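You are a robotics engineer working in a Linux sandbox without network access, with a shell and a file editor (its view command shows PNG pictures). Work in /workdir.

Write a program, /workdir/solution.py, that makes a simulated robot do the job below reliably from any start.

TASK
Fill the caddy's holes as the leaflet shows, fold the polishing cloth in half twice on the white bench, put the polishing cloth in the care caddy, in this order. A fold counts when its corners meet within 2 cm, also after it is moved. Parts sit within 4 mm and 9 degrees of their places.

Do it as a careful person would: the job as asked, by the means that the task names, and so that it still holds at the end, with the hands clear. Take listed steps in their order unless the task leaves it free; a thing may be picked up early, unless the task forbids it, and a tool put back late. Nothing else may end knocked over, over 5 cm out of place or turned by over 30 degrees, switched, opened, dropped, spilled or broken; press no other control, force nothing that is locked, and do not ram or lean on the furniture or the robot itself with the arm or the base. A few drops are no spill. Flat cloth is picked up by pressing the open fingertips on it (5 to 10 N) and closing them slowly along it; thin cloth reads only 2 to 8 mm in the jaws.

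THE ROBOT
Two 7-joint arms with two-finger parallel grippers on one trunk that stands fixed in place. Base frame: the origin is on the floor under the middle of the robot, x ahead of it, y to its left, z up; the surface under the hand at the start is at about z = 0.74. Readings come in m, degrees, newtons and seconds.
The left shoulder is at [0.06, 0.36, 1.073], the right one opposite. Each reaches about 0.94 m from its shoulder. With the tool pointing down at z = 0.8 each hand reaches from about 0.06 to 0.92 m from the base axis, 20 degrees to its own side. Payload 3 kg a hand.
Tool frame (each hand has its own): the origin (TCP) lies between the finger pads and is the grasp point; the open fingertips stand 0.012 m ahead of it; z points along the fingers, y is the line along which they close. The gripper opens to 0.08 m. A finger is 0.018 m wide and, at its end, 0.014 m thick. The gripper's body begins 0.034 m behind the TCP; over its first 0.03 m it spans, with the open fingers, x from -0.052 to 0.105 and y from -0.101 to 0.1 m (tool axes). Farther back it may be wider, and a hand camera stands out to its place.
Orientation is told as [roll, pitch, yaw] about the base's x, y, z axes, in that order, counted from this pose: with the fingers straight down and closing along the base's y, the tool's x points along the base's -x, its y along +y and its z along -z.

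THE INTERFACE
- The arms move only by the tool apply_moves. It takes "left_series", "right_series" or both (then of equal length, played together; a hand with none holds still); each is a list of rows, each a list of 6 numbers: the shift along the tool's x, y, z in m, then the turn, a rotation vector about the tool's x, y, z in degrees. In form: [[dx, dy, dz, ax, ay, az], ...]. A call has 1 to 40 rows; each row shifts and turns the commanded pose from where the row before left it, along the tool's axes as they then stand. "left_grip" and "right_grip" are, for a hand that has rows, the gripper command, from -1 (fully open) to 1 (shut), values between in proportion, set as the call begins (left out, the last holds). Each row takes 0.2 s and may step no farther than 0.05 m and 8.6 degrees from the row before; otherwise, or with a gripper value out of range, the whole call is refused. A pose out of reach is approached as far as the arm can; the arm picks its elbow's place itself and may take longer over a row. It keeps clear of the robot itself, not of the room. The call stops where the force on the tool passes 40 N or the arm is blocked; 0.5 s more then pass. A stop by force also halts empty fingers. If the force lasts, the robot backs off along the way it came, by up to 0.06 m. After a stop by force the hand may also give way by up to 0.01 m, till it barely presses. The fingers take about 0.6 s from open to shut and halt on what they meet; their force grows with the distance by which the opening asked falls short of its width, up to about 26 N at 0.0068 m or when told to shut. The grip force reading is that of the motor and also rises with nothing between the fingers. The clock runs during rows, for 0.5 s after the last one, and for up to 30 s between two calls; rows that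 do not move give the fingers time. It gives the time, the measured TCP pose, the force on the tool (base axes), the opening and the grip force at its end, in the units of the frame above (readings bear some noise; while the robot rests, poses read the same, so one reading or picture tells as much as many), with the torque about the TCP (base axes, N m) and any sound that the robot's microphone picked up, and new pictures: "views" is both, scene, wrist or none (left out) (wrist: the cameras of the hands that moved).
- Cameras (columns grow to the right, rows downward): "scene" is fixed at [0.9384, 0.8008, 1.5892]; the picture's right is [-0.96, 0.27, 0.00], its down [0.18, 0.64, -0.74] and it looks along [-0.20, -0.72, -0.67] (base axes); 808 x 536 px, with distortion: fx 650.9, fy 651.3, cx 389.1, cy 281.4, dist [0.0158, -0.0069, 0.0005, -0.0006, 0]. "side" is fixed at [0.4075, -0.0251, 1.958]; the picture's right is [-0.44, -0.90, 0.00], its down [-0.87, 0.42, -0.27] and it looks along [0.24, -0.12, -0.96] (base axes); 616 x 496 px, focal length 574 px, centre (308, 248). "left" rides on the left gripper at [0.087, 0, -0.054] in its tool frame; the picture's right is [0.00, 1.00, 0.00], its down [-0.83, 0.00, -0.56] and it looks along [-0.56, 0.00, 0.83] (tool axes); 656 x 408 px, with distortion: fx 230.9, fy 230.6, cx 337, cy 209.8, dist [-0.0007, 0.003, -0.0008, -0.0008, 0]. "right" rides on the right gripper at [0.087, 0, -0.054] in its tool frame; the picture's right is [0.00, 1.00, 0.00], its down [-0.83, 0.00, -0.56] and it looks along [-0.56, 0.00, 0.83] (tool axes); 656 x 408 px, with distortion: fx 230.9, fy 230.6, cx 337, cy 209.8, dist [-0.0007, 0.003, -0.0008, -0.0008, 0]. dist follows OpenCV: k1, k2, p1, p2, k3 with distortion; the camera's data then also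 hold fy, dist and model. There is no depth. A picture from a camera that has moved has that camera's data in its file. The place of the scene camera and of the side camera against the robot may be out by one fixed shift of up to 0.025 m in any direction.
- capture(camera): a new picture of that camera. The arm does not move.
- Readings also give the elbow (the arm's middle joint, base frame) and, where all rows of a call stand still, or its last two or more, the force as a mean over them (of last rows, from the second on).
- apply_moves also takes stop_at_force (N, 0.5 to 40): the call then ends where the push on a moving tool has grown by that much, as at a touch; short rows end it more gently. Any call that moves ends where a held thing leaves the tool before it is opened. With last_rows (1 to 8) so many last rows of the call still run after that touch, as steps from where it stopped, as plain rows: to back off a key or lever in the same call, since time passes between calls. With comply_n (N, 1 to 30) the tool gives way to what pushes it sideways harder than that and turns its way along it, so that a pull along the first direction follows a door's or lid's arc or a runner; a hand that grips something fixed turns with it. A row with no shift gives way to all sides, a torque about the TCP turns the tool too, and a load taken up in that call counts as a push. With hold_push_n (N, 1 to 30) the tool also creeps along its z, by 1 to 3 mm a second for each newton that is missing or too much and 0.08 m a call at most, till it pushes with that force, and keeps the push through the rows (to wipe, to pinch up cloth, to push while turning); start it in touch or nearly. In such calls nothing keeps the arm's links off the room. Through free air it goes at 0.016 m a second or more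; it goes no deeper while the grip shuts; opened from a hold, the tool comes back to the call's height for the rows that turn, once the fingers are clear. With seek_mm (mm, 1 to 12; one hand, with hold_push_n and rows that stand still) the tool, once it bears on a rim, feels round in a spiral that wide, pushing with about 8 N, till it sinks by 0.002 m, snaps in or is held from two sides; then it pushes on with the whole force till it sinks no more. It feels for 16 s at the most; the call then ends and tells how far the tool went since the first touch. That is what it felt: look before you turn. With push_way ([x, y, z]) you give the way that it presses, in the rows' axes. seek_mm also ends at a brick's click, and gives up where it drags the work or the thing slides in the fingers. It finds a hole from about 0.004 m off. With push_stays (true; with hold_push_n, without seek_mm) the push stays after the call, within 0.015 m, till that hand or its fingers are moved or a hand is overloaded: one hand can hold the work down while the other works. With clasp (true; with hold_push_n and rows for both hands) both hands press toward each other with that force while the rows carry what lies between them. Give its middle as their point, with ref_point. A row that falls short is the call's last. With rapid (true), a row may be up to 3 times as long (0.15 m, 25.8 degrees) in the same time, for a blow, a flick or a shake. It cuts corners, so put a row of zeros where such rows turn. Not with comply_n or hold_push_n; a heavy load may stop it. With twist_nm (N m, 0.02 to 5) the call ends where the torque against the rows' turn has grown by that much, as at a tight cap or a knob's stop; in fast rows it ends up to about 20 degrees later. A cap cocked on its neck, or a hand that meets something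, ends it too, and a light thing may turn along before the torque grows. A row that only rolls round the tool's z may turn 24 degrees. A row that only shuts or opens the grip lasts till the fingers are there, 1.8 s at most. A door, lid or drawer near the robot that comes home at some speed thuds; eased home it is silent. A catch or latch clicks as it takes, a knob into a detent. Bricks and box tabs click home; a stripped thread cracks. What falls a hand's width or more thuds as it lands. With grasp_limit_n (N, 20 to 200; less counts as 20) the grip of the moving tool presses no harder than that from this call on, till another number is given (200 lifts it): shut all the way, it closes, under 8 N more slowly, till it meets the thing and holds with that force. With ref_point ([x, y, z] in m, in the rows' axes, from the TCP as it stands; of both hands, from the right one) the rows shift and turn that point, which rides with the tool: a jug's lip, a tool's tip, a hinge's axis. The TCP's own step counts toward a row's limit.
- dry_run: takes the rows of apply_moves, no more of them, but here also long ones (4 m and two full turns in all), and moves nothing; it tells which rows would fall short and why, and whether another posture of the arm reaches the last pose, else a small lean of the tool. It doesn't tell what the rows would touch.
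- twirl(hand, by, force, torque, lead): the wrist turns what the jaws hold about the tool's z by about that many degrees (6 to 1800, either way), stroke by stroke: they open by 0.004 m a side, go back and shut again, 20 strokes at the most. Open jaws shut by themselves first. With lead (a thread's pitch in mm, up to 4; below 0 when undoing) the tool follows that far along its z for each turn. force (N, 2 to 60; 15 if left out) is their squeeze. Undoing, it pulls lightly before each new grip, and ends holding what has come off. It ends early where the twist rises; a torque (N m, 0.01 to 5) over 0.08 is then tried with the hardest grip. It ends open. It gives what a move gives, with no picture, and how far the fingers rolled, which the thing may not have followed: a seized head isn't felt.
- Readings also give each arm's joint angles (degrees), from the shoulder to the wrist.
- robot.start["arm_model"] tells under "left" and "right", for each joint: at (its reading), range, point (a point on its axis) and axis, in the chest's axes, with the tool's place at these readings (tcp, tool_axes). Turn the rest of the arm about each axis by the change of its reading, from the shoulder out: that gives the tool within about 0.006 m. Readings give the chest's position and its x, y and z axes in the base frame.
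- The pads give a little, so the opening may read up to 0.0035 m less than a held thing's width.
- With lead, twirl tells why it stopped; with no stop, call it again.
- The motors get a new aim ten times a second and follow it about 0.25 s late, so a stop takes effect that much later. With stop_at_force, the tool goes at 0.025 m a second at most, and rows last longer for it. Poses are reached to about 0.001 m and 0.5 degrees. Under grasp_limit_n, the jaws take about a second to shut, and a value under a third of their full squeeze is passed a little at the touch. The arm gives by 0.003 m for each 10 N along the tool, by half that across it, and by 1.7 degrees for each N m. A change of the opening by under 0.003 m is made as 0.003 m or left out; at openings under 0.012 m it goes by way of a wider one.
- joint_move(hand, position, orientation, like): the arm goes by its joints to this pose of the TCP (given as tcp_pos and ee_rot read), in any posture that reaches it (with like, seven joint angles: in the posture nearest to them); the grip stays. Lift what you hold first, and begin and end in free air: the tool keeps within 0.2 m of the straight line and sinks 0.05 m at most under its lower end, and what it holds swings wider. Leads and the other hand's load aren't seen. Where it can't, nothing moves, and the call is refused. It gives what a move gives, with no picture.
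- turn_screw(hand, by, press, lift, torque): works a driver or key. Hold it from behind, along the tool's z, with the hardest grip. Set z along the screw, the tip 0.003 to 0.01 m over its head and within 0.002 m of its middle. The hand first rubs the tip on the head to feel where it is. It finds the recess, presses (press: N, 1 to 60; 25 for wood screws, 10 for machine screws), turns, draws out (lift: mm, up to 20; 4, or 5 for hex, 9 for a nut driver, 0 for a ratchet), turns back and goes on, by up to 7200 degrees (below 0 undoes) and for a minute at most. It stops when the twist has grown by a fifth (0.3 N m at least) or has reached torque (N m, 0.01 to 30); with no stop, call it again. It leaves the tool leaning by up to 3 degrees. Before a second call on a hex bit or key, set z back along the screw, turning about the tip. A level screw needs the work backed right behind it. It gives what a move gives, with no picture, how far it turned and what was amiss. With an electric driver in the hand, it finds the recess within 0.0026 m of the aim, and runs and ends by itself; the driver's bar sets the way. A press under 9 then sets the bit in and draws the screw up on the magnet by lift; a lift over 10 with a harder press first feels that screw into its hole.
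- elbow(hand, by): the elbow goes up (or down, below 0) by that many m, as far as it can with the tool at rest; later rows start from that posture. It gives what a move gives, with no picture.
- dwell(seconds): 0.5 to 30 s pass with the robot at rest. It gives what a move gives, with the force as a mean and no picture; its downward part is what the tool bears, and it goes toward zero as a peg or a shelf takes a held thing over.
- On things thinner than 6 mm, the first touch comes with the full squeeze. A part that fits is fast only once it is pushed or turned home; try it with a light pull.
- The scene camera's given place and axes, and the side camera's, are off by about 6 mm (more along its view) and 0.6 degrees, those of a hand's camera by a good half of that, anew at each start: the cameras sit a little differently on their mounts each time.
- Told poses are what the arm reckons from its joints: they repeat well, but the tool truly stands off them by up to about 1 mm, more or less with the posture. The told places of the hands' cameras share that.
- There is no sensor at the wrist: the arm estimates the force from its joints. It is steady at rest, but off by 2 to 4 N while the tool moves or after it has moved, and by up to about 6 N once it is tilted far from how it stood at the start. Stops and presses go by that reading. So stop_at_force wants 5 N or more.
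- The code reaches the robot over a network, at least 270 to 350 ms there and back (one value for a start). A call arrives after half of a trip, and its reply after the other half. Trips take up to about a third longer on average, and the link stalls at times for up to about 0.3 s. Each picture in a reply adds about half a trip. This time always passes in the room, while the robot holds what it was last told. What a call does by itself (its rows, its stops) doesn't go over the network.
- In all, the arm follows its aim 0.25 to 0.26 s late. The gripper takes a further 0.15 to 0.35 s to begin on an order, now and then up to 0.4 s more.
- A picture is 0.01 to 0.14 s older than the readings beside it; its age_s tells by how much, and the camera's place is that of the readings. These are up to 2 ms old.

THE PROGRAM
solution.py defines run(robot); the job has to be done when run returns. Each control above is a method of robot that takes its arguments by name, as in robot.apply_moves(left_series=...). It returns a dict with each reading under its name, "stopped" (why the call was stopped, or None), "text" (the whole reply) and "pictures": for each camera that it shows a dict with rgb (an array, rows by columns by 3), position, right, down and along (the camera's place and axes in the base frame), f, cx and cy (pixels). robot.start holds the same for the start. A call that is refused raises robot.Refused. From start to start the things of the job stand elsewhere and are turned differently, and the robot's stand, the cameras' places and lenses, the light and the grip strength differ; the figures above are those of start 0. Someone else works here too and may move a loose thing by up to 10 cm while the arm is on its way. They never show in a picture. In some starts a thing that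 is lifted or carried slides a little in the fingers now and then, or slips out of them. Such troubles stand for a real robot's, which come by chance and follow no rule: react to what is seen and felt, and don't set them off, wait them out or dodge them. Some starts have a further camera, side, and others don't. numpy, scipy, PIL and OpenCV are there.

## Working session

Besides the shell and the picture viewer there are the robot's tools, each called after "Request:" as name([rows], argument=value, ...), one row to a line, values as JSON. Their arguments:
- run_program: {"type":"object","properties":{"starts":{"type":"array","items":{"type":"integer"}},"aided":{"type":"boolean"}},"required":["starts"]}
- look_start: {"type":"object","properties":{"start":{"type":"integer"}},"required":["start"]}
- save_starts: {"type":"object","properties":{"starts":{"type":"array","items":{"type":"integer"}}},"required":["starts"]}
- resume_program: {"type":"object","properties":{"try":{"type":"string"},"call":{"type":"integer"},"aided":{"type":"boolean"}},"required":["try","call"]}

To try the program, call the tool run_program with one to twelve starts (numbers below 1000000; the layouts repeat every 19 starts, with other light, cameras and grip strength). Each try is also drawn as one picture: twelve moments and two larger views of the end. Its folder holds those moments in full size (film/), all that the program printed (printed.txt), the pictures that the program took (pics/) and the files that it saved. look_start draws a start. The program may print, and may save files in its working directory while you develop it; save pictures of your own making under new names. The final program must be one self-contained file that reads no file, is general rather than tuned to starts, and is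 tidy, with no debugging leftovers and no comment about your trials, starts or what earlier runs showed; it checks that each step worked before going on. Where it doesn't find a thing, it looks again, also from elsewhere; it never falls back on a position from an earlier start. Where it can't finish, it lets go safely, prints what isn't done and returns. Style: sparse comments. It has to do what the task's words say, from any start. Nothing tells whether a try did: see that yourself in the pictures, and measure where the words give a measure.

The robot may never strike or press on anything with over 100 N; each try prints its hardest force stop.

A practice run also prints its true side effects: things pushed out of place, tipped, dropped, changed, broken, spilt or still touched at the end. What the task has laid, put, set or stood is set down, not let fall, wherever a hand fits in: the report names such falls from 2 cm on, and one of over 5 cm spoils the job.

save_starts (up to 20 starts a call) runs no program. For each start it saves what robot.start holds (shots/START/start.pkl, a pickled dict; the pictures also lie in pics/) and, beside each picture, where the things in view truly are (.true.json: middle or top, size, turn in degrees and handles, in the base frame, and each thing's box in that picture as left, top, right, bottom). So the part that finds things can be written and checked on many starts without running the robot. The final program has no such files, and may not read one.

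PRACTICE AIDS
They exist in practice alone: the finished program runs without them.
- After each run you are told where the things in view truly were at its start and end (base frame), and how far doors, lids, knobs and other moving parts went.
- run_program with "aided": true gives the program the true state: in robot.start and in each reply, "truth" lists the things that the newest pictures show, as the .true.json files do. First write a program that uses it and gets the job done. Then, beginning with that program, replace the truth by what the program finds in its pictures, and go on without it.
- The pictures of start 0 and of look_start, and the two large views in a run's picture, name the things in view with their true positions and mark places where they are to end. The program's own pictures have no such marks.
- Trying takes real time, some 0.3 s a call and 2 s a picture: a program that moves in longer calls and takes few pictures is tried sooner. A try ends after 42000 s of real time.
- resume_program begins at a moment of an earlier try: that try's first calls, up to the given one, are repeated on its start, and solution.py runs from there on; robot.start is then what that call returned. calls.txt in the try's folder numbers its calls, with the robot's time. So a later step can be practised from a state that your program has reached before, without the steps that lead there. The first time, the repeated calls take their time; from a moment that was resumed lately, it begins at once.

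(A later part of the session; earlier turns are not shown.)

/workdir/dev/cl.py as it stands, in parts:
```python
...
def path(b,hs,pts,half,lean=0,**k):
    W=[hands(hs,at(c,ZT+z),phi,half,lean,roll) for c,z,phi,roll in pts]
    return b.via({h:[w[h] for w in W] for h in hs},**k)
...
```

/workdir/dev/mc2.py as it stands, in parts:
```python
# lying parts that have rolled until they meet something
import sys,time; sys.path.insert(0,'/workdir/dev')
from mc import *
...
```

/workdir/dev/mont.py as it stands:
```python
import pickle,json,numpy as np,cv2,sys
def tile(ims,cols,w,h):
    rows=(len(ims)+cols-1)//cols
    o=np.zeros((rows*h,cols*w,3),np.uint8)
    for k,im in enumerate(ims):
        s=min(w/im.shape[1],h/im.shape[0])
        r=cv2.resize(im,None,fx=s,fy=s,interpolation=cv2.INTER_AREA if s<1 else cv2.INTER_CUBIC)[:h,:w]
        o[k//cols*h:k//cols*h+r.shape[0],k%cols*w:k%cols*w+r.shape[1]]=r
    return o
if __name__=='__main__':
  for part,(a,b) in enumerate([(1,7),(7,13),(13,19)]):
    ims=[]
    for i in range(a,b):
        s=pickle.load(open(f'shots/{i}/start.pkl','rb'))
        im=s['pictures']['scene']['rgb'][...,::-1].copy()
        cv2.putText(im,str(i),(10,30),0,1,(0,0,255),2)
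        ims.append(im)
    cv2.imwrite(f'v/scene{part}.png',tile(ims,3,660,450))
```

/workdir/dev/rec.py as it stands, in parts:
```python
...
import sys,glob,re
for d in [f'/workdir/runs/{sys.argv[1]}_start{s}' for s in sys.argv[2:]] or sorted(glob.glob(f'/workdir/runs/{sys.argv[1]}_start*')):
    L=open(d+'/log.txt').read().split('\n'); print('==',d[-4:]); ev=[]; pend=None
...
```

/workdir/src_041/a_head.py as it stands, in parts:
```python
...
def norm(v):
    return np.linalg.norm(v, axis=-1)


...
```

Request:
run_program(starts=[4009,4010,4011,4012,4013,4014,4015,4016,4017,4018,4019,4020])

```text
start 4009: the program ran to its end; ended at 448 s after 156 calls; force stops 0; side effects: none; picture: runs/041_start4009/film.png
truly, at the start (base frame, m): care caddy middle [0.638, -0.278, 0.758], turned -7.0 degrees; polish bottle middle [0.828, -0.116, 0.798], turned 39.0 degrees; oil bottle middle [0.828, -0.026, 0.791], turned 158.0 degrees; yellow wax crayon middle [0.697, -0.075, 0.776], turned 56.0 degrees; touch-up marker middle [0.55, -0.072, 0.794], turned -99.0 degrees; red wax crayon middle [0.752, -0.045, 0.776], turned -83.0 degrees; stencil brush middle [0.633, -0.085, 0.797], turned -99.0 degrees; polishing cloth middle [0.68, 0.175, 0.74], its own corners [[0.505, 0.311, 0.741], [0.543, 0.012, 0.741], [0.845, 0.044, 0.741], [0.807, 0.343, 0.741]], 100% lying open; white bench top [0.81, -0.015, 0.74], turned -90.0 degrees; care caddy top [0.635, -0.307, 0.746], turned -7.0 degrees; marker holder middle [0.571, -0.075, 0.75], turned -99.0 degrees
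truly, at the end (base frame, m): care caddy middle [0.638, -0.278, 0.758], turned -7.0 degrees; polish bottle middle [0.552, -0.163, 0.806], turned 33.0 degrees; oil bottle middle [0.605, -0.171, 0.799], turned -86.0 degrees; yellow wax crayon middle [0.756, -0.188, 0.784], turned 95.0 degrees; touch-up marker middle [0.648, -0.176, 0.796], turned -53.0 degrees; red wax crayon middle [0.72, -0.183, 0.784], turned 107.0 degrees; stencil brush middle [0.684, -0.18, 0.799], turned -177.0 degrees; polishing cloth middle [0.636, -0.314, 0.749], its own corners [[0.564, -0.233, 0.748], [0.574, -0.232, 0.749], [0.574, -0.239, 0.75], [0.574, -0.24, 0.747]], 27% lying open; white bench top [0.81, -0.015, 0.74], turned -90.0 degrees; care caddy top [0.635, -0.307, 0.746], turned -7.0 degrees

start 4010: the program ran to its end; ended at 437 s after 160 calls; force stops 0; side effects: none; picture: runs/041_start4010/film.png
truly, at the start (base frame, m): care caddy middle [0.578, -0.295, 0.758], turned -93.0 degrees; polish bottle middle [0.764, -0.227, 0.798], turned 81.0 degrees; oil bottle middle [0.773, -0.065, 0.791], turned -161.0 degrees; yellow wax crayon middle [0.415, -0.097, 0.776], turned 7.0 degrees; touch-up marker middle [0.584, -0.1, 0.794], turned -78.0 degrees; red wax crayon middle [0.666, -0.023, 0.776], turned 59.0 degrees; stencil brush middle [0.666, -0.082, 0.797], turned -78.0 degrees; polishing cloth middle [0.609, 0.206, 0.74], its own corners [[0.468, 0.377, 0.741], [0.439, 0.077, 0.741], [0.741, 0.042, 0.741], [0.769, 0.342, 0.741]], 100% lying open; white bench top [0.71, -0.015, 0.74], turned -90.0 degrees; care caddy top [0.548, -0.294, 0.746], turned -93.0 degrees; marker holder middle [0.604, -0.096, 0.75], turned -78.0 degrees;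 care kit leaflet middle [0.934, -0.019, 0.873], turned -94.0 degrees
truly, at the end (base frame, m): care caddy middle [0.578, -0.295, 0.758], turned -93.0 degrees; polish bottle middle [0.687, -0.202, 0.806], turned 54.0 degrees; oil bottle middle [0.683, -0.255, 0.799], turned -135.0 degrees; yellow wax crayon middle [0.676, -0.408, 0.784], turned 36.0 degrees; touch-up marker middle [0.681, -0.297, 0.796], turned -44.0 degrees; red wax crayon middle [0.677, -0.369, 0.784], turned 39.0 degrees; stencil brush middle [0.679, -0.334, 0.799], turned -59.0 degrees; polishing cloth middle [0.548, -0.294, 0.749], its own corners [[0.475, -0.369, 0.748], [0.472, -0.361, 0.749], [0.477, -0.361, 0.75], [0.483, -0.361, 0.747]], 27% lying open; white bench top [0.71, -0.015, 0.74], turned -90.0 degrees; care caddy top [0.549, -0.294, 0.746], turned -93.0 degrees; leg foot middle [0.75, 0.62, 0.773], turned -90.0 degrees; leg foot middle [0.75, 0.71, 0.773], turned -90.0 degrees

start 4011: the program ran to its end; ended at 425 s after 156 calls; force stops 0; side effects: none; picture: runs/041_start4011/film.png
truly, at the start (base frame, m): care caddy middle [0.567, -0.26, 0.758], turned -89.0 degrees; polish bottle middle [0.743, -0.12, 0.798], turned 4.0 degrees; oil bottle middle [0.769, -0.23, 0.791], turned -113.0 degrees; yellow wax crayon middle [0.679, -0.069, 0.776], turned 134.0 degrees; touch-up marker middle [0.481, -0.066, 0.794], turned -85.0 degrees; red wax crayon middle [0.474, -0.003, 0.776], turned -168.0 degrees; stencil brush middle [0.565, -0.058, 0.797], turned -85.0 degrees; polishing cloth middle [0.579, 0.198, 0.74], its own corners [[0.429, 0.361, 0.741], [0.417, 0.059, 0.741], [0.72, 0.041, 0.741], [0.732, 0.343, 0.741]], 100% lying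 open; white bench top [0.71, -0.015, 0.74], turned -90.0 degrees; care caddy top [0.537, -0.26, 0.746], turned -89.0 degrees; marker holder middle [0.502, -0.064, 0.75], turned -85.0 degrees; care kit leaflet middle [0.903, 0.027, 0.873], turned -94.0 degrees
truly, at the end (base frame, m): care caddy middle [0.567, -0.26, 0.758], turned -89.0 degrees; polish bottle middle [0.67, -0.161, 0.806], turned -17.0 degrees; oil bottle middle [0.67, -0.214, 0.799], turned -60.0 degrees; yellow wax crayon middle [0.67, -0.367, 0.784], turned 139.0 degrees; touch-up marker middle [0.669, -0.256, 0.796], turned -60.0 degrees; red wax crayon middle [0.671, -0.33, 0.784], turned 165.0 degrees; stencil brush middle [0.67, -0.292, 0.799], turned -72.0 degrees; polishing cloth middle [0.533, -0.26, 0.749], its own corners [[0.602, -0.177, 0.748], [0.607, -0.19, 0.748], [0.599, -0.19, 0.75], [0.597, -0.188, 0.747]], 27% lying open; white bench top [0.71, -0.015, 0.74], turned -90.0 degrees; care caddy top [0.537, -0.26, 0.746], turned -89.0 degrees; leg foot middle [0.75, 0.62, 0.773], turned -90.0 degrees; leg foot middle [0.75, 0.71, 0.773], turned -90.0 degrees

start 4012: the program ran to its end; ended at 434 s after 154 calls; force stops 0; side effects: none; picture: runs/041_start4012/film.png
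truly, at the start (base frame, m): care caddy middle [0.673, -0.27, 0.758], turned -90.0 degrees; polish bottle middle [0.735, -0.087, 0.798], turned 60.0 degrees; oil bottle middle [0.805, -0.095, 0.791], turned 52.0 degrees; yellow wax crayon middle [0.765, 0.022, 0.776], turned -28.0 degrees; touch-up marker middle [0.569, -0.063, 0.794], turned -78.0 degrees; red wax crayon middle [0.45, 0.027, 0.776], turned -152.0 degrees; stencil brush middle [0.652, -0.046, 0.797], turned -78.0 degrees; polishing cloth middle [0.628, 0.252, 0.74], its own corners [[0.484, 0.421, 0.741], [0.461, 0.12, 0.741], [0.763, 0.09, 0.741], [0.786, 0.391, 0.741]], 100% lying open; white bench top [0.76, 0.035, 0.74], turned -90.0 degrees; care caddy top [0.643, -0.27, 0.746], turned -90.0 degrees; marker holder middle [0.59, -0.059, 0.75], turned -78.0 degrees
truly, at the end (base frame, m): care caddy middle [0.673, -0.27, 0.758], turned -90.0 degrees; polish bottle middle [0.776, -0.171, 0.806], turned 32.0 degrees; oil bottle middle [0.777, -0.224, 0.799], turned 92.0 degrees; yellow wax crayon middle [0.777, -0.377, 0.784], turned -18.0 degrees; touch-up marker middle [0.777, -0.267, 0.796], turned -50.0 degrees; red wax crayon middle [0.777, -0.338, 0.784], turned -155.0 degrees; stencil brush middle [0.776, -0.303, 0.799], turned -54.0 degrees; polishing cloth middle [0.642, -0.265, 0.751], its own corners [[0.715, -0.187, 0.747], [0.716, -0.199, 0.749], [0.712, -0.201, 0.75], [0.706, -0.195, 0.747]], 26% lying open; white bench top [0.76, 0.035, 0.74], turned -90.0 degrees; care caddy top [0.644, -0.27, 0.746], turned -90.0 degrees

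start 4013: the program ran to its end; ended at 435 s after 152 calls; force stops 0; side effects: none; picture: runs/041_start4013/film.png
truly, at the start (base frame, m): care caddy middle [0.667, -0.408, 0.758], turned -79.0 degrees; polish bottle middle [0.798, -0.17, 0.798], turned 131.0 degrees; oil bottle middle [0.729, -0.186, 0.791], turned -92.0 degrees; yellow wax crayon middle [0.49, -0.123, 0.776], turned 145.0 degrees; touch-up marker middle [0.587, -0.194, 0.794], turned -100.0 degrees; red wax crayon middle [0.573, -0.129, 0.776], turned -161.0 degrees; stencil brush middle [0.67, -0.209, 0.797], turned -100.0 degrees; polishing cloth middle [0.68, 0.073, 0.74], its own corners [[0.531, 0.237, 0.741], [0.517, -0.065, 0.741], [0.82, -0.084, 0.741], [0.833, 0.217, 0.741]], 100% lying open; white bench top [0.81, -0.115, 0.74], turned -90.0 degrees; care caddy top [0.638, -0.414, 0.746], turned -79.0 degrees; marker holder middle [0.608, -0.198, 0.75], turned -100.0 degrees
truly, at the end (base frame, m): care caddy middle [0.667, -0.408, 0.758], turned -79.0 degrees; polish bottle middle [0.75, -0.291, 0.806], turned 102.0 degrees; oil bottle middle [0.76, -0.346, 0.799], turned -116.0 degrees; yellow wax crayon middle [0.789, -0.495, 0.784], turned 167.0 degrees; touch-up marker middle [0.768, -0.388, 0.796], turned -121.0 degrees; red wax crayon middle [0.782, -0.457, 0.784], turned -173.0 degrees; stencil brush middle [0.775, -0.423, 0.799], turned -90.0 degrees; polishing cloth middle [0.632, -0.412, 0.749], its own corners [[0.689, -0.321, 0.747], [0.691, -0.331, 0.749], [0.686, -0.332, 0.75], [0.685, -0.33, 0.747]], 27% lying open; white bench top [0.81, -0.115, 0.74], turned -90.0 degrees; care caddy top [0.638, -0.414, 0.746], turned -79.0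 degrees; marker holder middle [0.608, -0.198, 0.75], turned -100.0 degrees; leg foot middle [0.85, 0.52, 0.773], turned -90.0 degrees

start 4014: the program ran to its end; ended at 790 s after 258 calls; force stops 0; side effects: none; picture: runs/041_start4014/film.png
truly, at the start (base frame, m): care caddy middle [0.618, -0.277, 0.758], turned -90.0 degrees; polish bottle middle [0.761, -0.083, 0.798], turned 133.0 degrees; oil bottle middle [0.808, -0.174, 0.791], turned 85.0 degrees; yellow wax crayon middle [0.691, -0.034, 0.776], turned 66.0 degrees; touch-up marker middle [0.55, -0.062, 0.794], turned -104.0 degrees; red wax crayon middle [0.674, 0.016, 0.777], turned 117.0 degrees; stencil brush middle [0.632, -0.082, 0.797], turned -104.0 degrees; polishing cloth middle [0.676, 0.149, 0.74], its own corners [[0.51, 0.296, 0.741], [0.529, -0.006, 0.741], [0.832, 0.007, 0.741], [0.814, 0.309, 0.741]], 100% lying open; white bench top [0.81, -0.015, 0.74], turned -90.0 degrees; care caddy top [0.588, -0.277, 0.746], turned -90.0 degrees; marker holder middle [0.57, -0.067, 0.75], turned -104.0 degrees
truly, at the end (base frame, m): care caddy middle [0.618, -0.276, 0.758], turned -90.0 degrees; polish bottle middle [0.721, -0.177, 0.806], turned -27.0 degrees; oil bottle middle [0.719, -0.231, 0.799], turned 121.0 degrees; yellow wax crayon middle [0.72, -0.384, 0.784], turned 88.0 degrees; touch-up marker middle [0.72, -0.274, 0.796], turned -52.0 degrees; red wax crayon middle [0.72, -0.345, 0.784], turned -123.0 degrees; stencil brush middle [0.719, -0.309, 0.799], turned -106.0 degrees; polishing cloth middle [0.581, -0.271, 0.751], its own corners [[0.658, -0.196, 0.747], [0.657, -0.207, 0.748], [0.65, -0.207, 0.749], [0.644, -0.203, 0.747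]], 26% lying open; white bench top [0.81, -0.015, 0.74], turned -90.0 degrees; care caddy top [0.588, -0.276, 0.746], turned -90.0 degrees

start 4015: the program ran to its end; ended at 456 s after 166 calls; force stops 0; side effects: none; picture: runs/041_start4015/film.png
truly, at the start (base frame, m): care caddy middle [0.621, -0.385, 0.758], turned -177.0 degrees; polish bottle middle [0.683, -0.168, 0.798], turned 58.0 degrees; oil bottle middle [0.779, -0.141, 0.791], turned 28.0 degrees; yellow wax crayon middle [0.446, -0.258, 0.776], turned -115.0 degrees; touch-up marker middle [0.495, -0.168, 0.794], turned -100.0 degrees; red wax crayon middle [0.795, -0.281, 0.776], turned 128.0 degrees; stencil brush middle [0.578, -0.182, 0.797], turned -100.0 degrees; polishing cloth middle [0.634, 0.094, 0.74], its own corners [[0.47, 0.243, 0.741], [0.485, -0.059, 0.741], [0.789, -0.049, 0.741], [0.773, 0.252, 0.741]], 100% lying open; white bench top [0.76, -0.115, 0.74], turned -90.0 degrees; care caddy top [0.62, -0.356, 0.746], turned -177.0 degrees; marker holder middle [0.516, -0.171, 0.75], turned -100.0 degrees
truly, at the end (base frame, m): care caddy middle [0.622, -0.385, 0.758], turned -177.0 degrees; polish bottle middle [0.727, -0.483, 0.806], turned 31.0 degrees; oil bottle middle [0.672, -0.485, 0.799], turned 49.0 degrees; yellow wax crayon middle [0.52, -0.492, 0.784], turned -96.0 degrees; touch-up marker middle [0.63, -0.487, 0.796], turned -75.0 degrees; red wax crayon middle [0.556, -0.491, 0.784], turned -142.0 degrees; stencil brush middle [0.593, -0.488, 0.799], turned -81.0 degrees; polishing cloth middle [0.619, -0.364, 0.751], its own corners [[0.539, -0.293, 0.747], [0.546, -0.295, 0.749], [0.547, -0.3, 0.75], [0.547, -0.302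, 0.747]], 26% lying open; white bench top [0.76, -0.115, 0.74], turned -90.0 degrees; care caddy top [0.62, -0.356, 0.746], turned -177.0 degrees; leg foot middle [0.8, 0.52, 0.773], turned -90.0 degrees; leg foot middle [0.8, 0.61, 0.773], turned -90.0 degrees; leg tube middle [0.75, 0.692, 0.784], turned -90.0 degrees; marker holder middle [0.516, -0.171, 0.75], turned -100.0 degrees

start 4016: the program ran to its end; ended at 478 s after 168 calls; force stops 0; side effects: none; picture: runs/041_start4016/film.png
truly, at the start (base frame, m): care caddy middle [0.661, -0.372, 0.758], turned 84.0 degrees; polish bottle middle [0.88, -0.255, 0.798], turned 144.0 degrees; oil bottle middle [0.804, -0.138, 0.791], turned 165.0 degrees; yellow wax crayon middle [0.605, -0.071, 0.776], turned -74.0 degrees; touch-up marker middle [0.578, -0.158, 0.794], turned -96.0 degrees; red wax crayon middle [0.504, -0.078, 0.776], turned 168.0 degrees; stencil brush middle [0.662, -0.166, 0.797], turned -96.0 degrees; polishing cloth middle [0.691, 0.116, 0.74], its own corners [[0.513, 0.248, 0.741], [0.558, -0.05, 0.741], [0.859, -0.012, 0.741], [0.814, 0.287, 0.741]], 100% lying open; white bench top [0.81, -0.065, 0.74], turned -90.0 degrees; care caddy top [0.69, -0.375, 0.746], turned 84.0 degrees; marker holder middle [0.599, -0.16, 0.75], turned -96.0 degrees
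truly, at the end (base frame, m): care caddy middle [0.661, -0.372, 0.758], turned 84.0 degrees; polish bottle middle [0.549, -0.46, 0.806], turned 165.0 degrees; oil bottle middle [0.554, -0.405, 0.799], turned 113.0 degrees; yellow wax crayon middle [0.569, -0.254, 0.784], turned -98.0 degrees; touch-up marker middle [0.558, -0.363, 0.796], turned -117.0 degrees; red wax crayon middle [0.566, -0.291, 0.784], turned 144.0 degrees; stencil brush middle [0.561, -0.326, 0.799], turned -110.0 degrees; polishing cloth middle [0.695, -0.373, 0.749], its own corners [[0.619, -0.444, 0.748], [0.618, -0.441, 0.748], [0.622, -0.439, 0.75], [0.628, -0.438, 0.747]], 27% lying open; white bench top [0.81, -0.065, 0.74], turned -90.0 degrees; care caddy top [0.69, -0.375, 0.746], turned 84.0 degrees

start 4017: the program ran to its end; ended at 468 s after 161 calls; force stops 0; side effects: none; picture: runs/041_start4017/film.png
truly, at the start (base frame, m): care caddy middle [0.611, -0.185, 0.758], turned -104.0 degrees; polish bottle middle [0.784, 0.058, 0.798], turned -114.0 degrees; oil bottle middle [0.702, 0.076, 0.791], turned -169.0 degrees; yellow wax crayon middle [0.445, 0.161, 0.776], turned 165.0 degrees; touch-up marker middle [0.566, 0.012, 0.794], turned -86.0 degrees; red wax crayon middle [0.518, 0.066, 0.776], turned 115.0 degrees; stencil brush middle [0.649, 0.017, 0.797], turned -86.0 degrees; polishing cloth middle [0.645, 0.283, 0.74], its own corners [[0.485, 0.436, 0.741], [0.492, 0.134, 0.741], [0.796, 0.136, 0.741], [0.788, 0.438, 0.741]], 100% lying open; white bench top [0.76, 0.085, 0.74], turned -90.0 degrees; care caddy top [0.582, -0.178, 0.746], turned -104.0 degrees; marker holder middle [0.587, 0.013, 0.75], turned -86.0 degrees
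truly, at the end (base frame, m): care caddy middle [0.611, -0.185, 0.758], turned -103.0 degrees; polish bottle middle [0.733, -0.111, 0.806], turned -144.0 degrees; oil bottle middle [0.72, -0.166, 0.799], turned 165.0 degrees; yellow wax crayon middle [0.685, -0.313, 0.784], turned -175.0 degrees; touch-up marker middle [0.71, -0.207, 0.796], turned -58.0 degrees; red wax crayon middle [0.694, -0.277, 0.784], turned 90.0 degrees; stencil brush middle [0.703, -0.241, 0.799], turned -68.0 degrees; polishing cloth middle [0.584, -0.18, 0.749], its own corners [[0.496, -0.238, 0.748], [0.498, -0.232, 0.749], [0.503, -0.233, 0.75], [0.506, -0.234, 0.747]], 27% lying open; white bench top [0.76, 0.085, 0.74], turned -90.0 degrees; care caddy top [0.582, -0.178, 0.746], turned -103.0 degrees

start 4018: the program ran to its end; ended at 427 s after 152 calls; force stops 0; side effects: none; picture: runs/041_start4018/film.png
truly, at the start (base frame, m): care caddy middle [0.601, -0.373, 0.758], turned 4.0 degrees; polish bottle middle [0.801, -0.081, 0.798], turned -130.0 degrees; oil bottle middle [0.8, -0.24, 0.791], turned -90.0 degrees; yellow wax crayon middle [0.447, -0.034, 0.776], turned -164.0 degrees; touch-up marker middle [0.523, -0.111, 0.794], turned -106.0 degrees; red wax crayon middle [0.666, -0.098, 0.776], turned 88.0 degrees; stencil brush middle [0.603, -0.135, 0.797], turned -106.0 degrees; polishing cloth middle [0.628, 0.166, 0.74], its own corners [[0.452, 0.301, 0.741], [0.493, 0.001, 0.741], [0.794, 0.036, 0.741], [0.753, 0.335, 0.741]], 100% lying open; white bench top [0.76, -0.065, 0.74], turned -90.0 degrees; care caddy top [0.603, -0.403, 0.746], turned 4.0 degrees; marker holder middle [0.543, -0.117, 0.75], turned -106.0 degrees
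truly, at the end (base frame, m): care caddy middle [0.601, -0.373, 0.758], turned 4.0 degrees; polish bottle middle [0.497, -0.277, 0.806], turned -150.0 degrees; oil bottle middle [0.551, -0.273, 0.799], turned -180.0 degrees; yellow wax crayon middle [0.703, -0.264, 0.784], turned -131.0 degrees; touch-up marker middle [0.594, -0.27, 0.796], turned -95.0 degrees; red wax crayon middle [0.664, -0.266, 0.784], turned 113.0 degrees; stencil brush middle [0.629, -0.268, 0.799], turned -78.0 degrees; polishing cloth middle [0.602, -0.41, 0.749], its own corners [[0.517, -0.343, 0.747], [0.525, -0.342, 0.749], [0.528, -0.348, 0.75], [0.526, -0.351, 0.747]], 27% lying open; white bench top [0.76, -0.065, 0.74], turned -90.0 degrees; care caddy top [0.603, -0.403, 0.746], turned 4.0 degrees; leg foot middle [0.8, 0.57, 0.773], turned -90.0 degrees; leg foot middle [0.8, 0.66, 0.773], turned -90.0 degrees

start 4019: the program ran to its end; ended at 417 s after 150 calls; force stops 0; side effects: none; picture: runs/041_start4019/film.png
truly, at the start (base frame, m): care caddy middle [0.532, -0.333, 0.758], turned -84.0 degrees; polish bottle middle [0.748, -0.243, 0.798], turned -166.0 degrees; oil bottle middle [0.597, -0.123, 0.791], turned 7.0 degrees; yellow wax crayon middle [0.667, -0.088, 0.776], turned -113.0 degrees; touch-up marker middle [0.444, -0.118, 0.794], turned -108.0 degrees; red wax crayon middle [0.746, -0.127, 0.776], turned -141.0 degrees; stencil brush middle [0.524, -0.144, 0.797], turned -108.0 degrees; polishing cloth middle [0.576, 0.099, 0.74], its own corners [[0.41, 0.246, 0.741], [0.429, -0.056, 0.741], [0.732, -0.043, 0.741], [0.713, 0.259, 0.741]], 100% lying open; white bench top [0.71, -0.065, 0.74], turned -90.0 degrees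; care caddy top [0.503, -0.337, 0.746], turned -84.0 degrees; marker holder middle [0.464, -0.124, 0.75], turned -108.0 degrees; care kit leaflet middle [0.937, -0.17, 0.873], turned -92.0 degrees
truly, at the end (base frame, m): care caddy middle [0.532, -0.333, 0.758], turned -84.0 degrees; polish bottle middle [0.624, -0.223, 0.806], turned 168.0 degrees; oil bottle middle [0.631, -0.278, 0.799], turned -18.0 degrees; yellow wax crayon middle [0.648, -0.428, 0.784], turned -52.0 degrees; touch-up marker middle [0.635, -0.32, 0.796], turned -126.0 degrees; red wax crayon middle [0.642, -0.39, 0.784], turned -163.0 degrees; stencil brush middle [0.639, -0.355, 0.799], turned -112.0 degrees; polishing cloth middle [0.498, -0.333, 0.749], its own corners [[0.562, -0.246, 0.748], [0.565, -0.256, 0.749], [0.559, -0.257, 0.75], [0.552, -0.256, 0.747]], 27% lying open; white bench top [0.71, -0.065, 0.74], turned -90.0 degrees; care caddy top [0.503, -0.337, 0.746], turned -84.0 degrees; leg foot middle [0.75, 0.57, 0.773], turned -90.0 degrees; leg foot middle [0.75, 0.66, 0.773], turned -90.0 degrees; leg tube middle [0.7, 0.742, 0.784], turned -90.0 degrees; leg foot middle [0.84, 0.57, 0.773], turned -90.0 degrees; foot holder middle [0.795, 0.615, 0.751], turned -90.0 degrees

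start 4020: the program ran to its end; ended at 435 s after 156 calls; force stops 0; side effects: none; picture: runs/041_start4020/film.png
truly, at the start (base frame, m): care caddy middle [0.601, -0.304, 0.758], turned 61.0 degrees; polish bottle middle [0.65, -0.036, 0.798], turned 97.0 degrees; oil bottle middle [0.759, -0.04, 0.791], turned 121.0 degrees; yellow wax crayon middle [0.749, 0.025, 0.776], turned -169.0 degrees; touch-up marker middle [0.447, -0.071, 0.794], turned -91.0 degrees; red wax crayon middle [0.592, -0.094, 0.776], turned -167.0 degrees; stencil brush middle [0.531, -0.073, 0.797], turned -91.0 degrees; polishing cloth middle [0.576, 0.149, 0.74], its own corners [[0.41, 0.296, 0.741], [0.429, -0.006, 0.741], [0.732, 0.007, 0.741], [0.713, 0.309, 0.741]], 100% lying open; white bench top [0.71, -0.015, 0.74], turned -90.0 degrees; care caddy top [0.627, -0.318, 0.746], turned 61.0 degrees; marker holder middle [0.468, -0.072, 0.75], turned -91.0 degrees
truly, at the end (base frame, m): care caddy middle [0.601, -0.304, 0.758], turned 61.0 degrees; polish bottle middle [0.463, -0.34, 0.806], turned 72.0 degrees; oil bottle middle [0.491, -0.293, 0.799], turned 67.0 degrees; yellow wax crayon middle [0.563, -0.159, 0.784], turned 104.0 degrees; touch-up marker middle [0.51, -0.254, 0.796], turned -65.0 degrees; red wax crayon middle [0.545, -0.193, 0.784], turned -155.0 degrees; stencil brush middle [0.528, -0.224, 0.799], turned -67.0 degrees; polishing cloth middle [0.626, -0.324, 0.749], its own corners [[0.526, -0.355, 0.748], [0.526, -0.347, 0.749], [0.533, -0.349, 0.75], [0.532, -0.347, 0.747]], 27% lying open; white bench top [0.71, -0.015, 0.74], turned -90.0 degrees; care caddy top [0.627, -0.318, 0.746], turned 61.0 degrees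; leg foot middle [0.75, 0.62, 0.773], turned -90.0 degrees; leg foot middle [0.75, 0.71, 0.773], turned -90.0 degrees
```

```bash
cd /workdir; md5sum solution.py; ls runs/041_start4009 runs/041_start4009/film | head -40; cat runs/041_start*/printed.txt | head; grep -l "own corners" -r runs/041_start4009 | head
```

```text
9650b59c76130cbce712dd49011367f8  solution.py
runs/041_start4009:
calls.txt
film
film.png
pics
printed.txt
solution.py

runs/041_start4009/film:
00_0s.png
01_24s.png
02_60s.png
03_83s.png
04_103s.png
05_136s.png
06_165s.png
07_214s.png
08_259s.png
09_306s.png
10_389s.png
11_448s.png
```

View /workdir/runs/041_start4014/film.png

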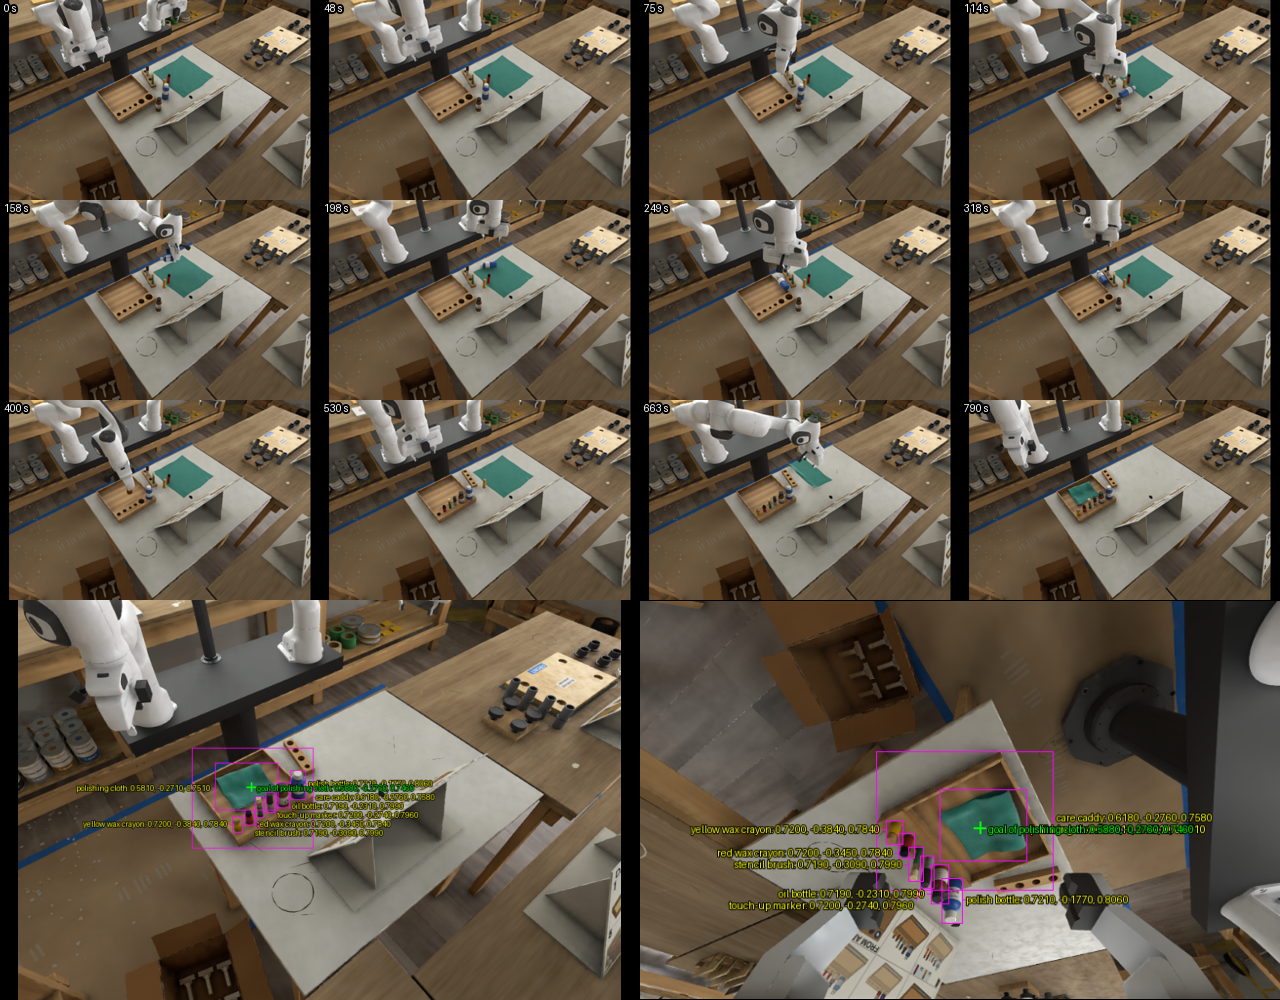

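```bash
cd /workdir; cat > dev/judge.py <<'EOF'
# rows: start | caddy x y yaw | polish oil yellow marker red brush (x y, mm) | 4 corners x y | cloth middle x y
import sys,numpy as np
H=dict(zip('polish oil yellow marker red brush'.split(),(99,44,-108,2,-70,-34)))
h=lambda a:np.array([np.cos(np.radians(a)),np.sin(np.radians(a))])
for l in sys.stdin:
    if not l.strip(): continue
    s,c,p,k,mid=[np.array(x.split(),float) for x in l.split('|')]; a=c[2]+90
    e=[np.linalg.norm(q-(c[:2]+h(a)*102.3+h(a+90)*o)) for q,o in zip(p.reshape(-1,2),H.values())]
    k=k.reshape(4,2); D=max(np.linalg.norm(u-v) for u in k for v in k); R=np.array([h(a),h(a+90)]); t=c[:2]-h(a)*30
    print(int(s[0]),'parts off max %.1f'%max(e),' corners D %.1f'%D,' cloth off tray middle',(R@(mid-t)).round(),' corner local max',abs((k-t)@R.T).max(0).round())
EOF
python dev/judge.py <<'EOF'
4009|638 -278 -7|552 -163 605 -171 756 -188 648 -176 720 -183 684 -180|564 -233 574 -232 574 -239 574 -240|636 -314
4010|578 -295 -93|687 -202 683 -255 676 -408 681 -297 677 -369 679 -334|475 -369 472 -361 477 -361 483 -361|548 -294
4011|567 -260 -89|670 -161 670 -214 670 -367 669 -256 671 -330 670 -292|602 -177 607 -190 599 -190 597 -188|533 -260
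4012|673 -270 -90|776 -171 777 -224 777 -377 777 -267 777 -338 776 -303|715 -187 716 -199 712 -201 706 -195|642 -265
4013|667 -408 -79|750 -291 760 -346 789 -495 768 -388 782 -457 775 -423|689 -321 691 -331 686 -332 685 -330|632 -412
4014|618 -276 -90|721 -177 719 -231 720 -384 720 -274 720 -345 719 -309|658 -196 657 -207 650 -207 644 -203|581 -271
4015|622 -385 -177|727 -483 672 -485 520 -492 630 -487 556 -491 593 -488|539 -293 546 -295 547 -300 547 -302|619 -364
4016|661 -372 84|549 -460 554 -405 569 -254 558 -363 566 -291 561 -326|619 -444 618 -441 622 -439 628 -438|695 -373
4017|611 -185 -103.5|733 -111 720 -166 685 -313 710 -207 694 -277 703 -241|496 -238 498 -232 503 -233 506 -234|584 -180
4018|601 -373 4|497 -277 551 -273 703 -264 594 -270 664 -266 629 -268|517 -343 525 -342 528 -348 526 -351|602 -410
4019|532 -333 -84|624 -223 631 -278 648 -428 635 -320 642 -390 639 -355|562 -246 565 -256 559 -257 552 -256|498 -333
4020|601 -304 61|463 -340 491 -293 563 -159 510 -254 545 -193 528 -224|526 -355 526 -347 533 -349 532 -347|626 -324
EOF
cat > dev/ends.py <<'EOF'
# ends.py RUN : last wrist picture of each try
import sys,glob,cv2; sys.path.insert(0,'/workdir/dev')
from mont import tile
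ims=[]
for d in sorted(glob.glob(f'/workdir/runs/{sys.argv[1]}_start*')):
    f=sorted(glob.glob(d+'/pics/*_right.png'),key=lambda f:int(f.split('/')[-1].split('_')[0]))[-1]; im=cv2.imread(f); cv2.putText(im,d.split('start')[-1],(8,34),0,1.1,(0,255,255),3); ims.append(im)
cv2.imwrite('/workdir/v/ends.png',tile(ims,4,480,298))
EOF
python dev/ends.py 041
```

```text
4009 parts off max 2.3  corners D 12.2  cloth off tray middle [-6. -2.]  corner local max [68. 79.]
4010 parts off max 1.7  corners D 11.3  cloth off tray middle [-0. -1.]  corner local max [72. 79.]
4011 parts off max 3.0  corners D 13.9  cloth off tray middle [-4.  1.]  corner local max [71. 82.]
4012 parts off max 2.6  corners D 14.3  cloth off tray middle [-1.  5.]  corner local max [73. 83.]
4013 parts off max 1.8  corners D 11.4  cloth off tray middle [-5.  3.]  corner local max [68. 81.]
4014 parts off max 1.6  corners D 15.7  cloth off tray middle [-7.  5.]  corner local max [70. 80.]
4015 parts off max 1.5  corners D 12.0  cloth off tray middle [ 9. -2.]  corner local max [66. 78.]
4016 parts off max 2.3  corners D 10.8  cloth off tray middle [-4. -3.]  corner local max [66. 76.]
4017 parts off max 1.7  corners D 10.8  cloth off tray middle [ 3. -1.]  corner local max [69. 78.]
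4018 parts off max 2.4  corners D 12.1  cloth off tray middle [-7.  2.]  corner local max [66. 82.]
4019 parts off max 3.4  corners D 14.1  cloth off tray middle [-4.  4.]  corner local max [71. 83.]
4020 parts off max 2.2  corners D 10.0  cloth off tray middle [-2.  5.]  corner local max [75. 81.]
```

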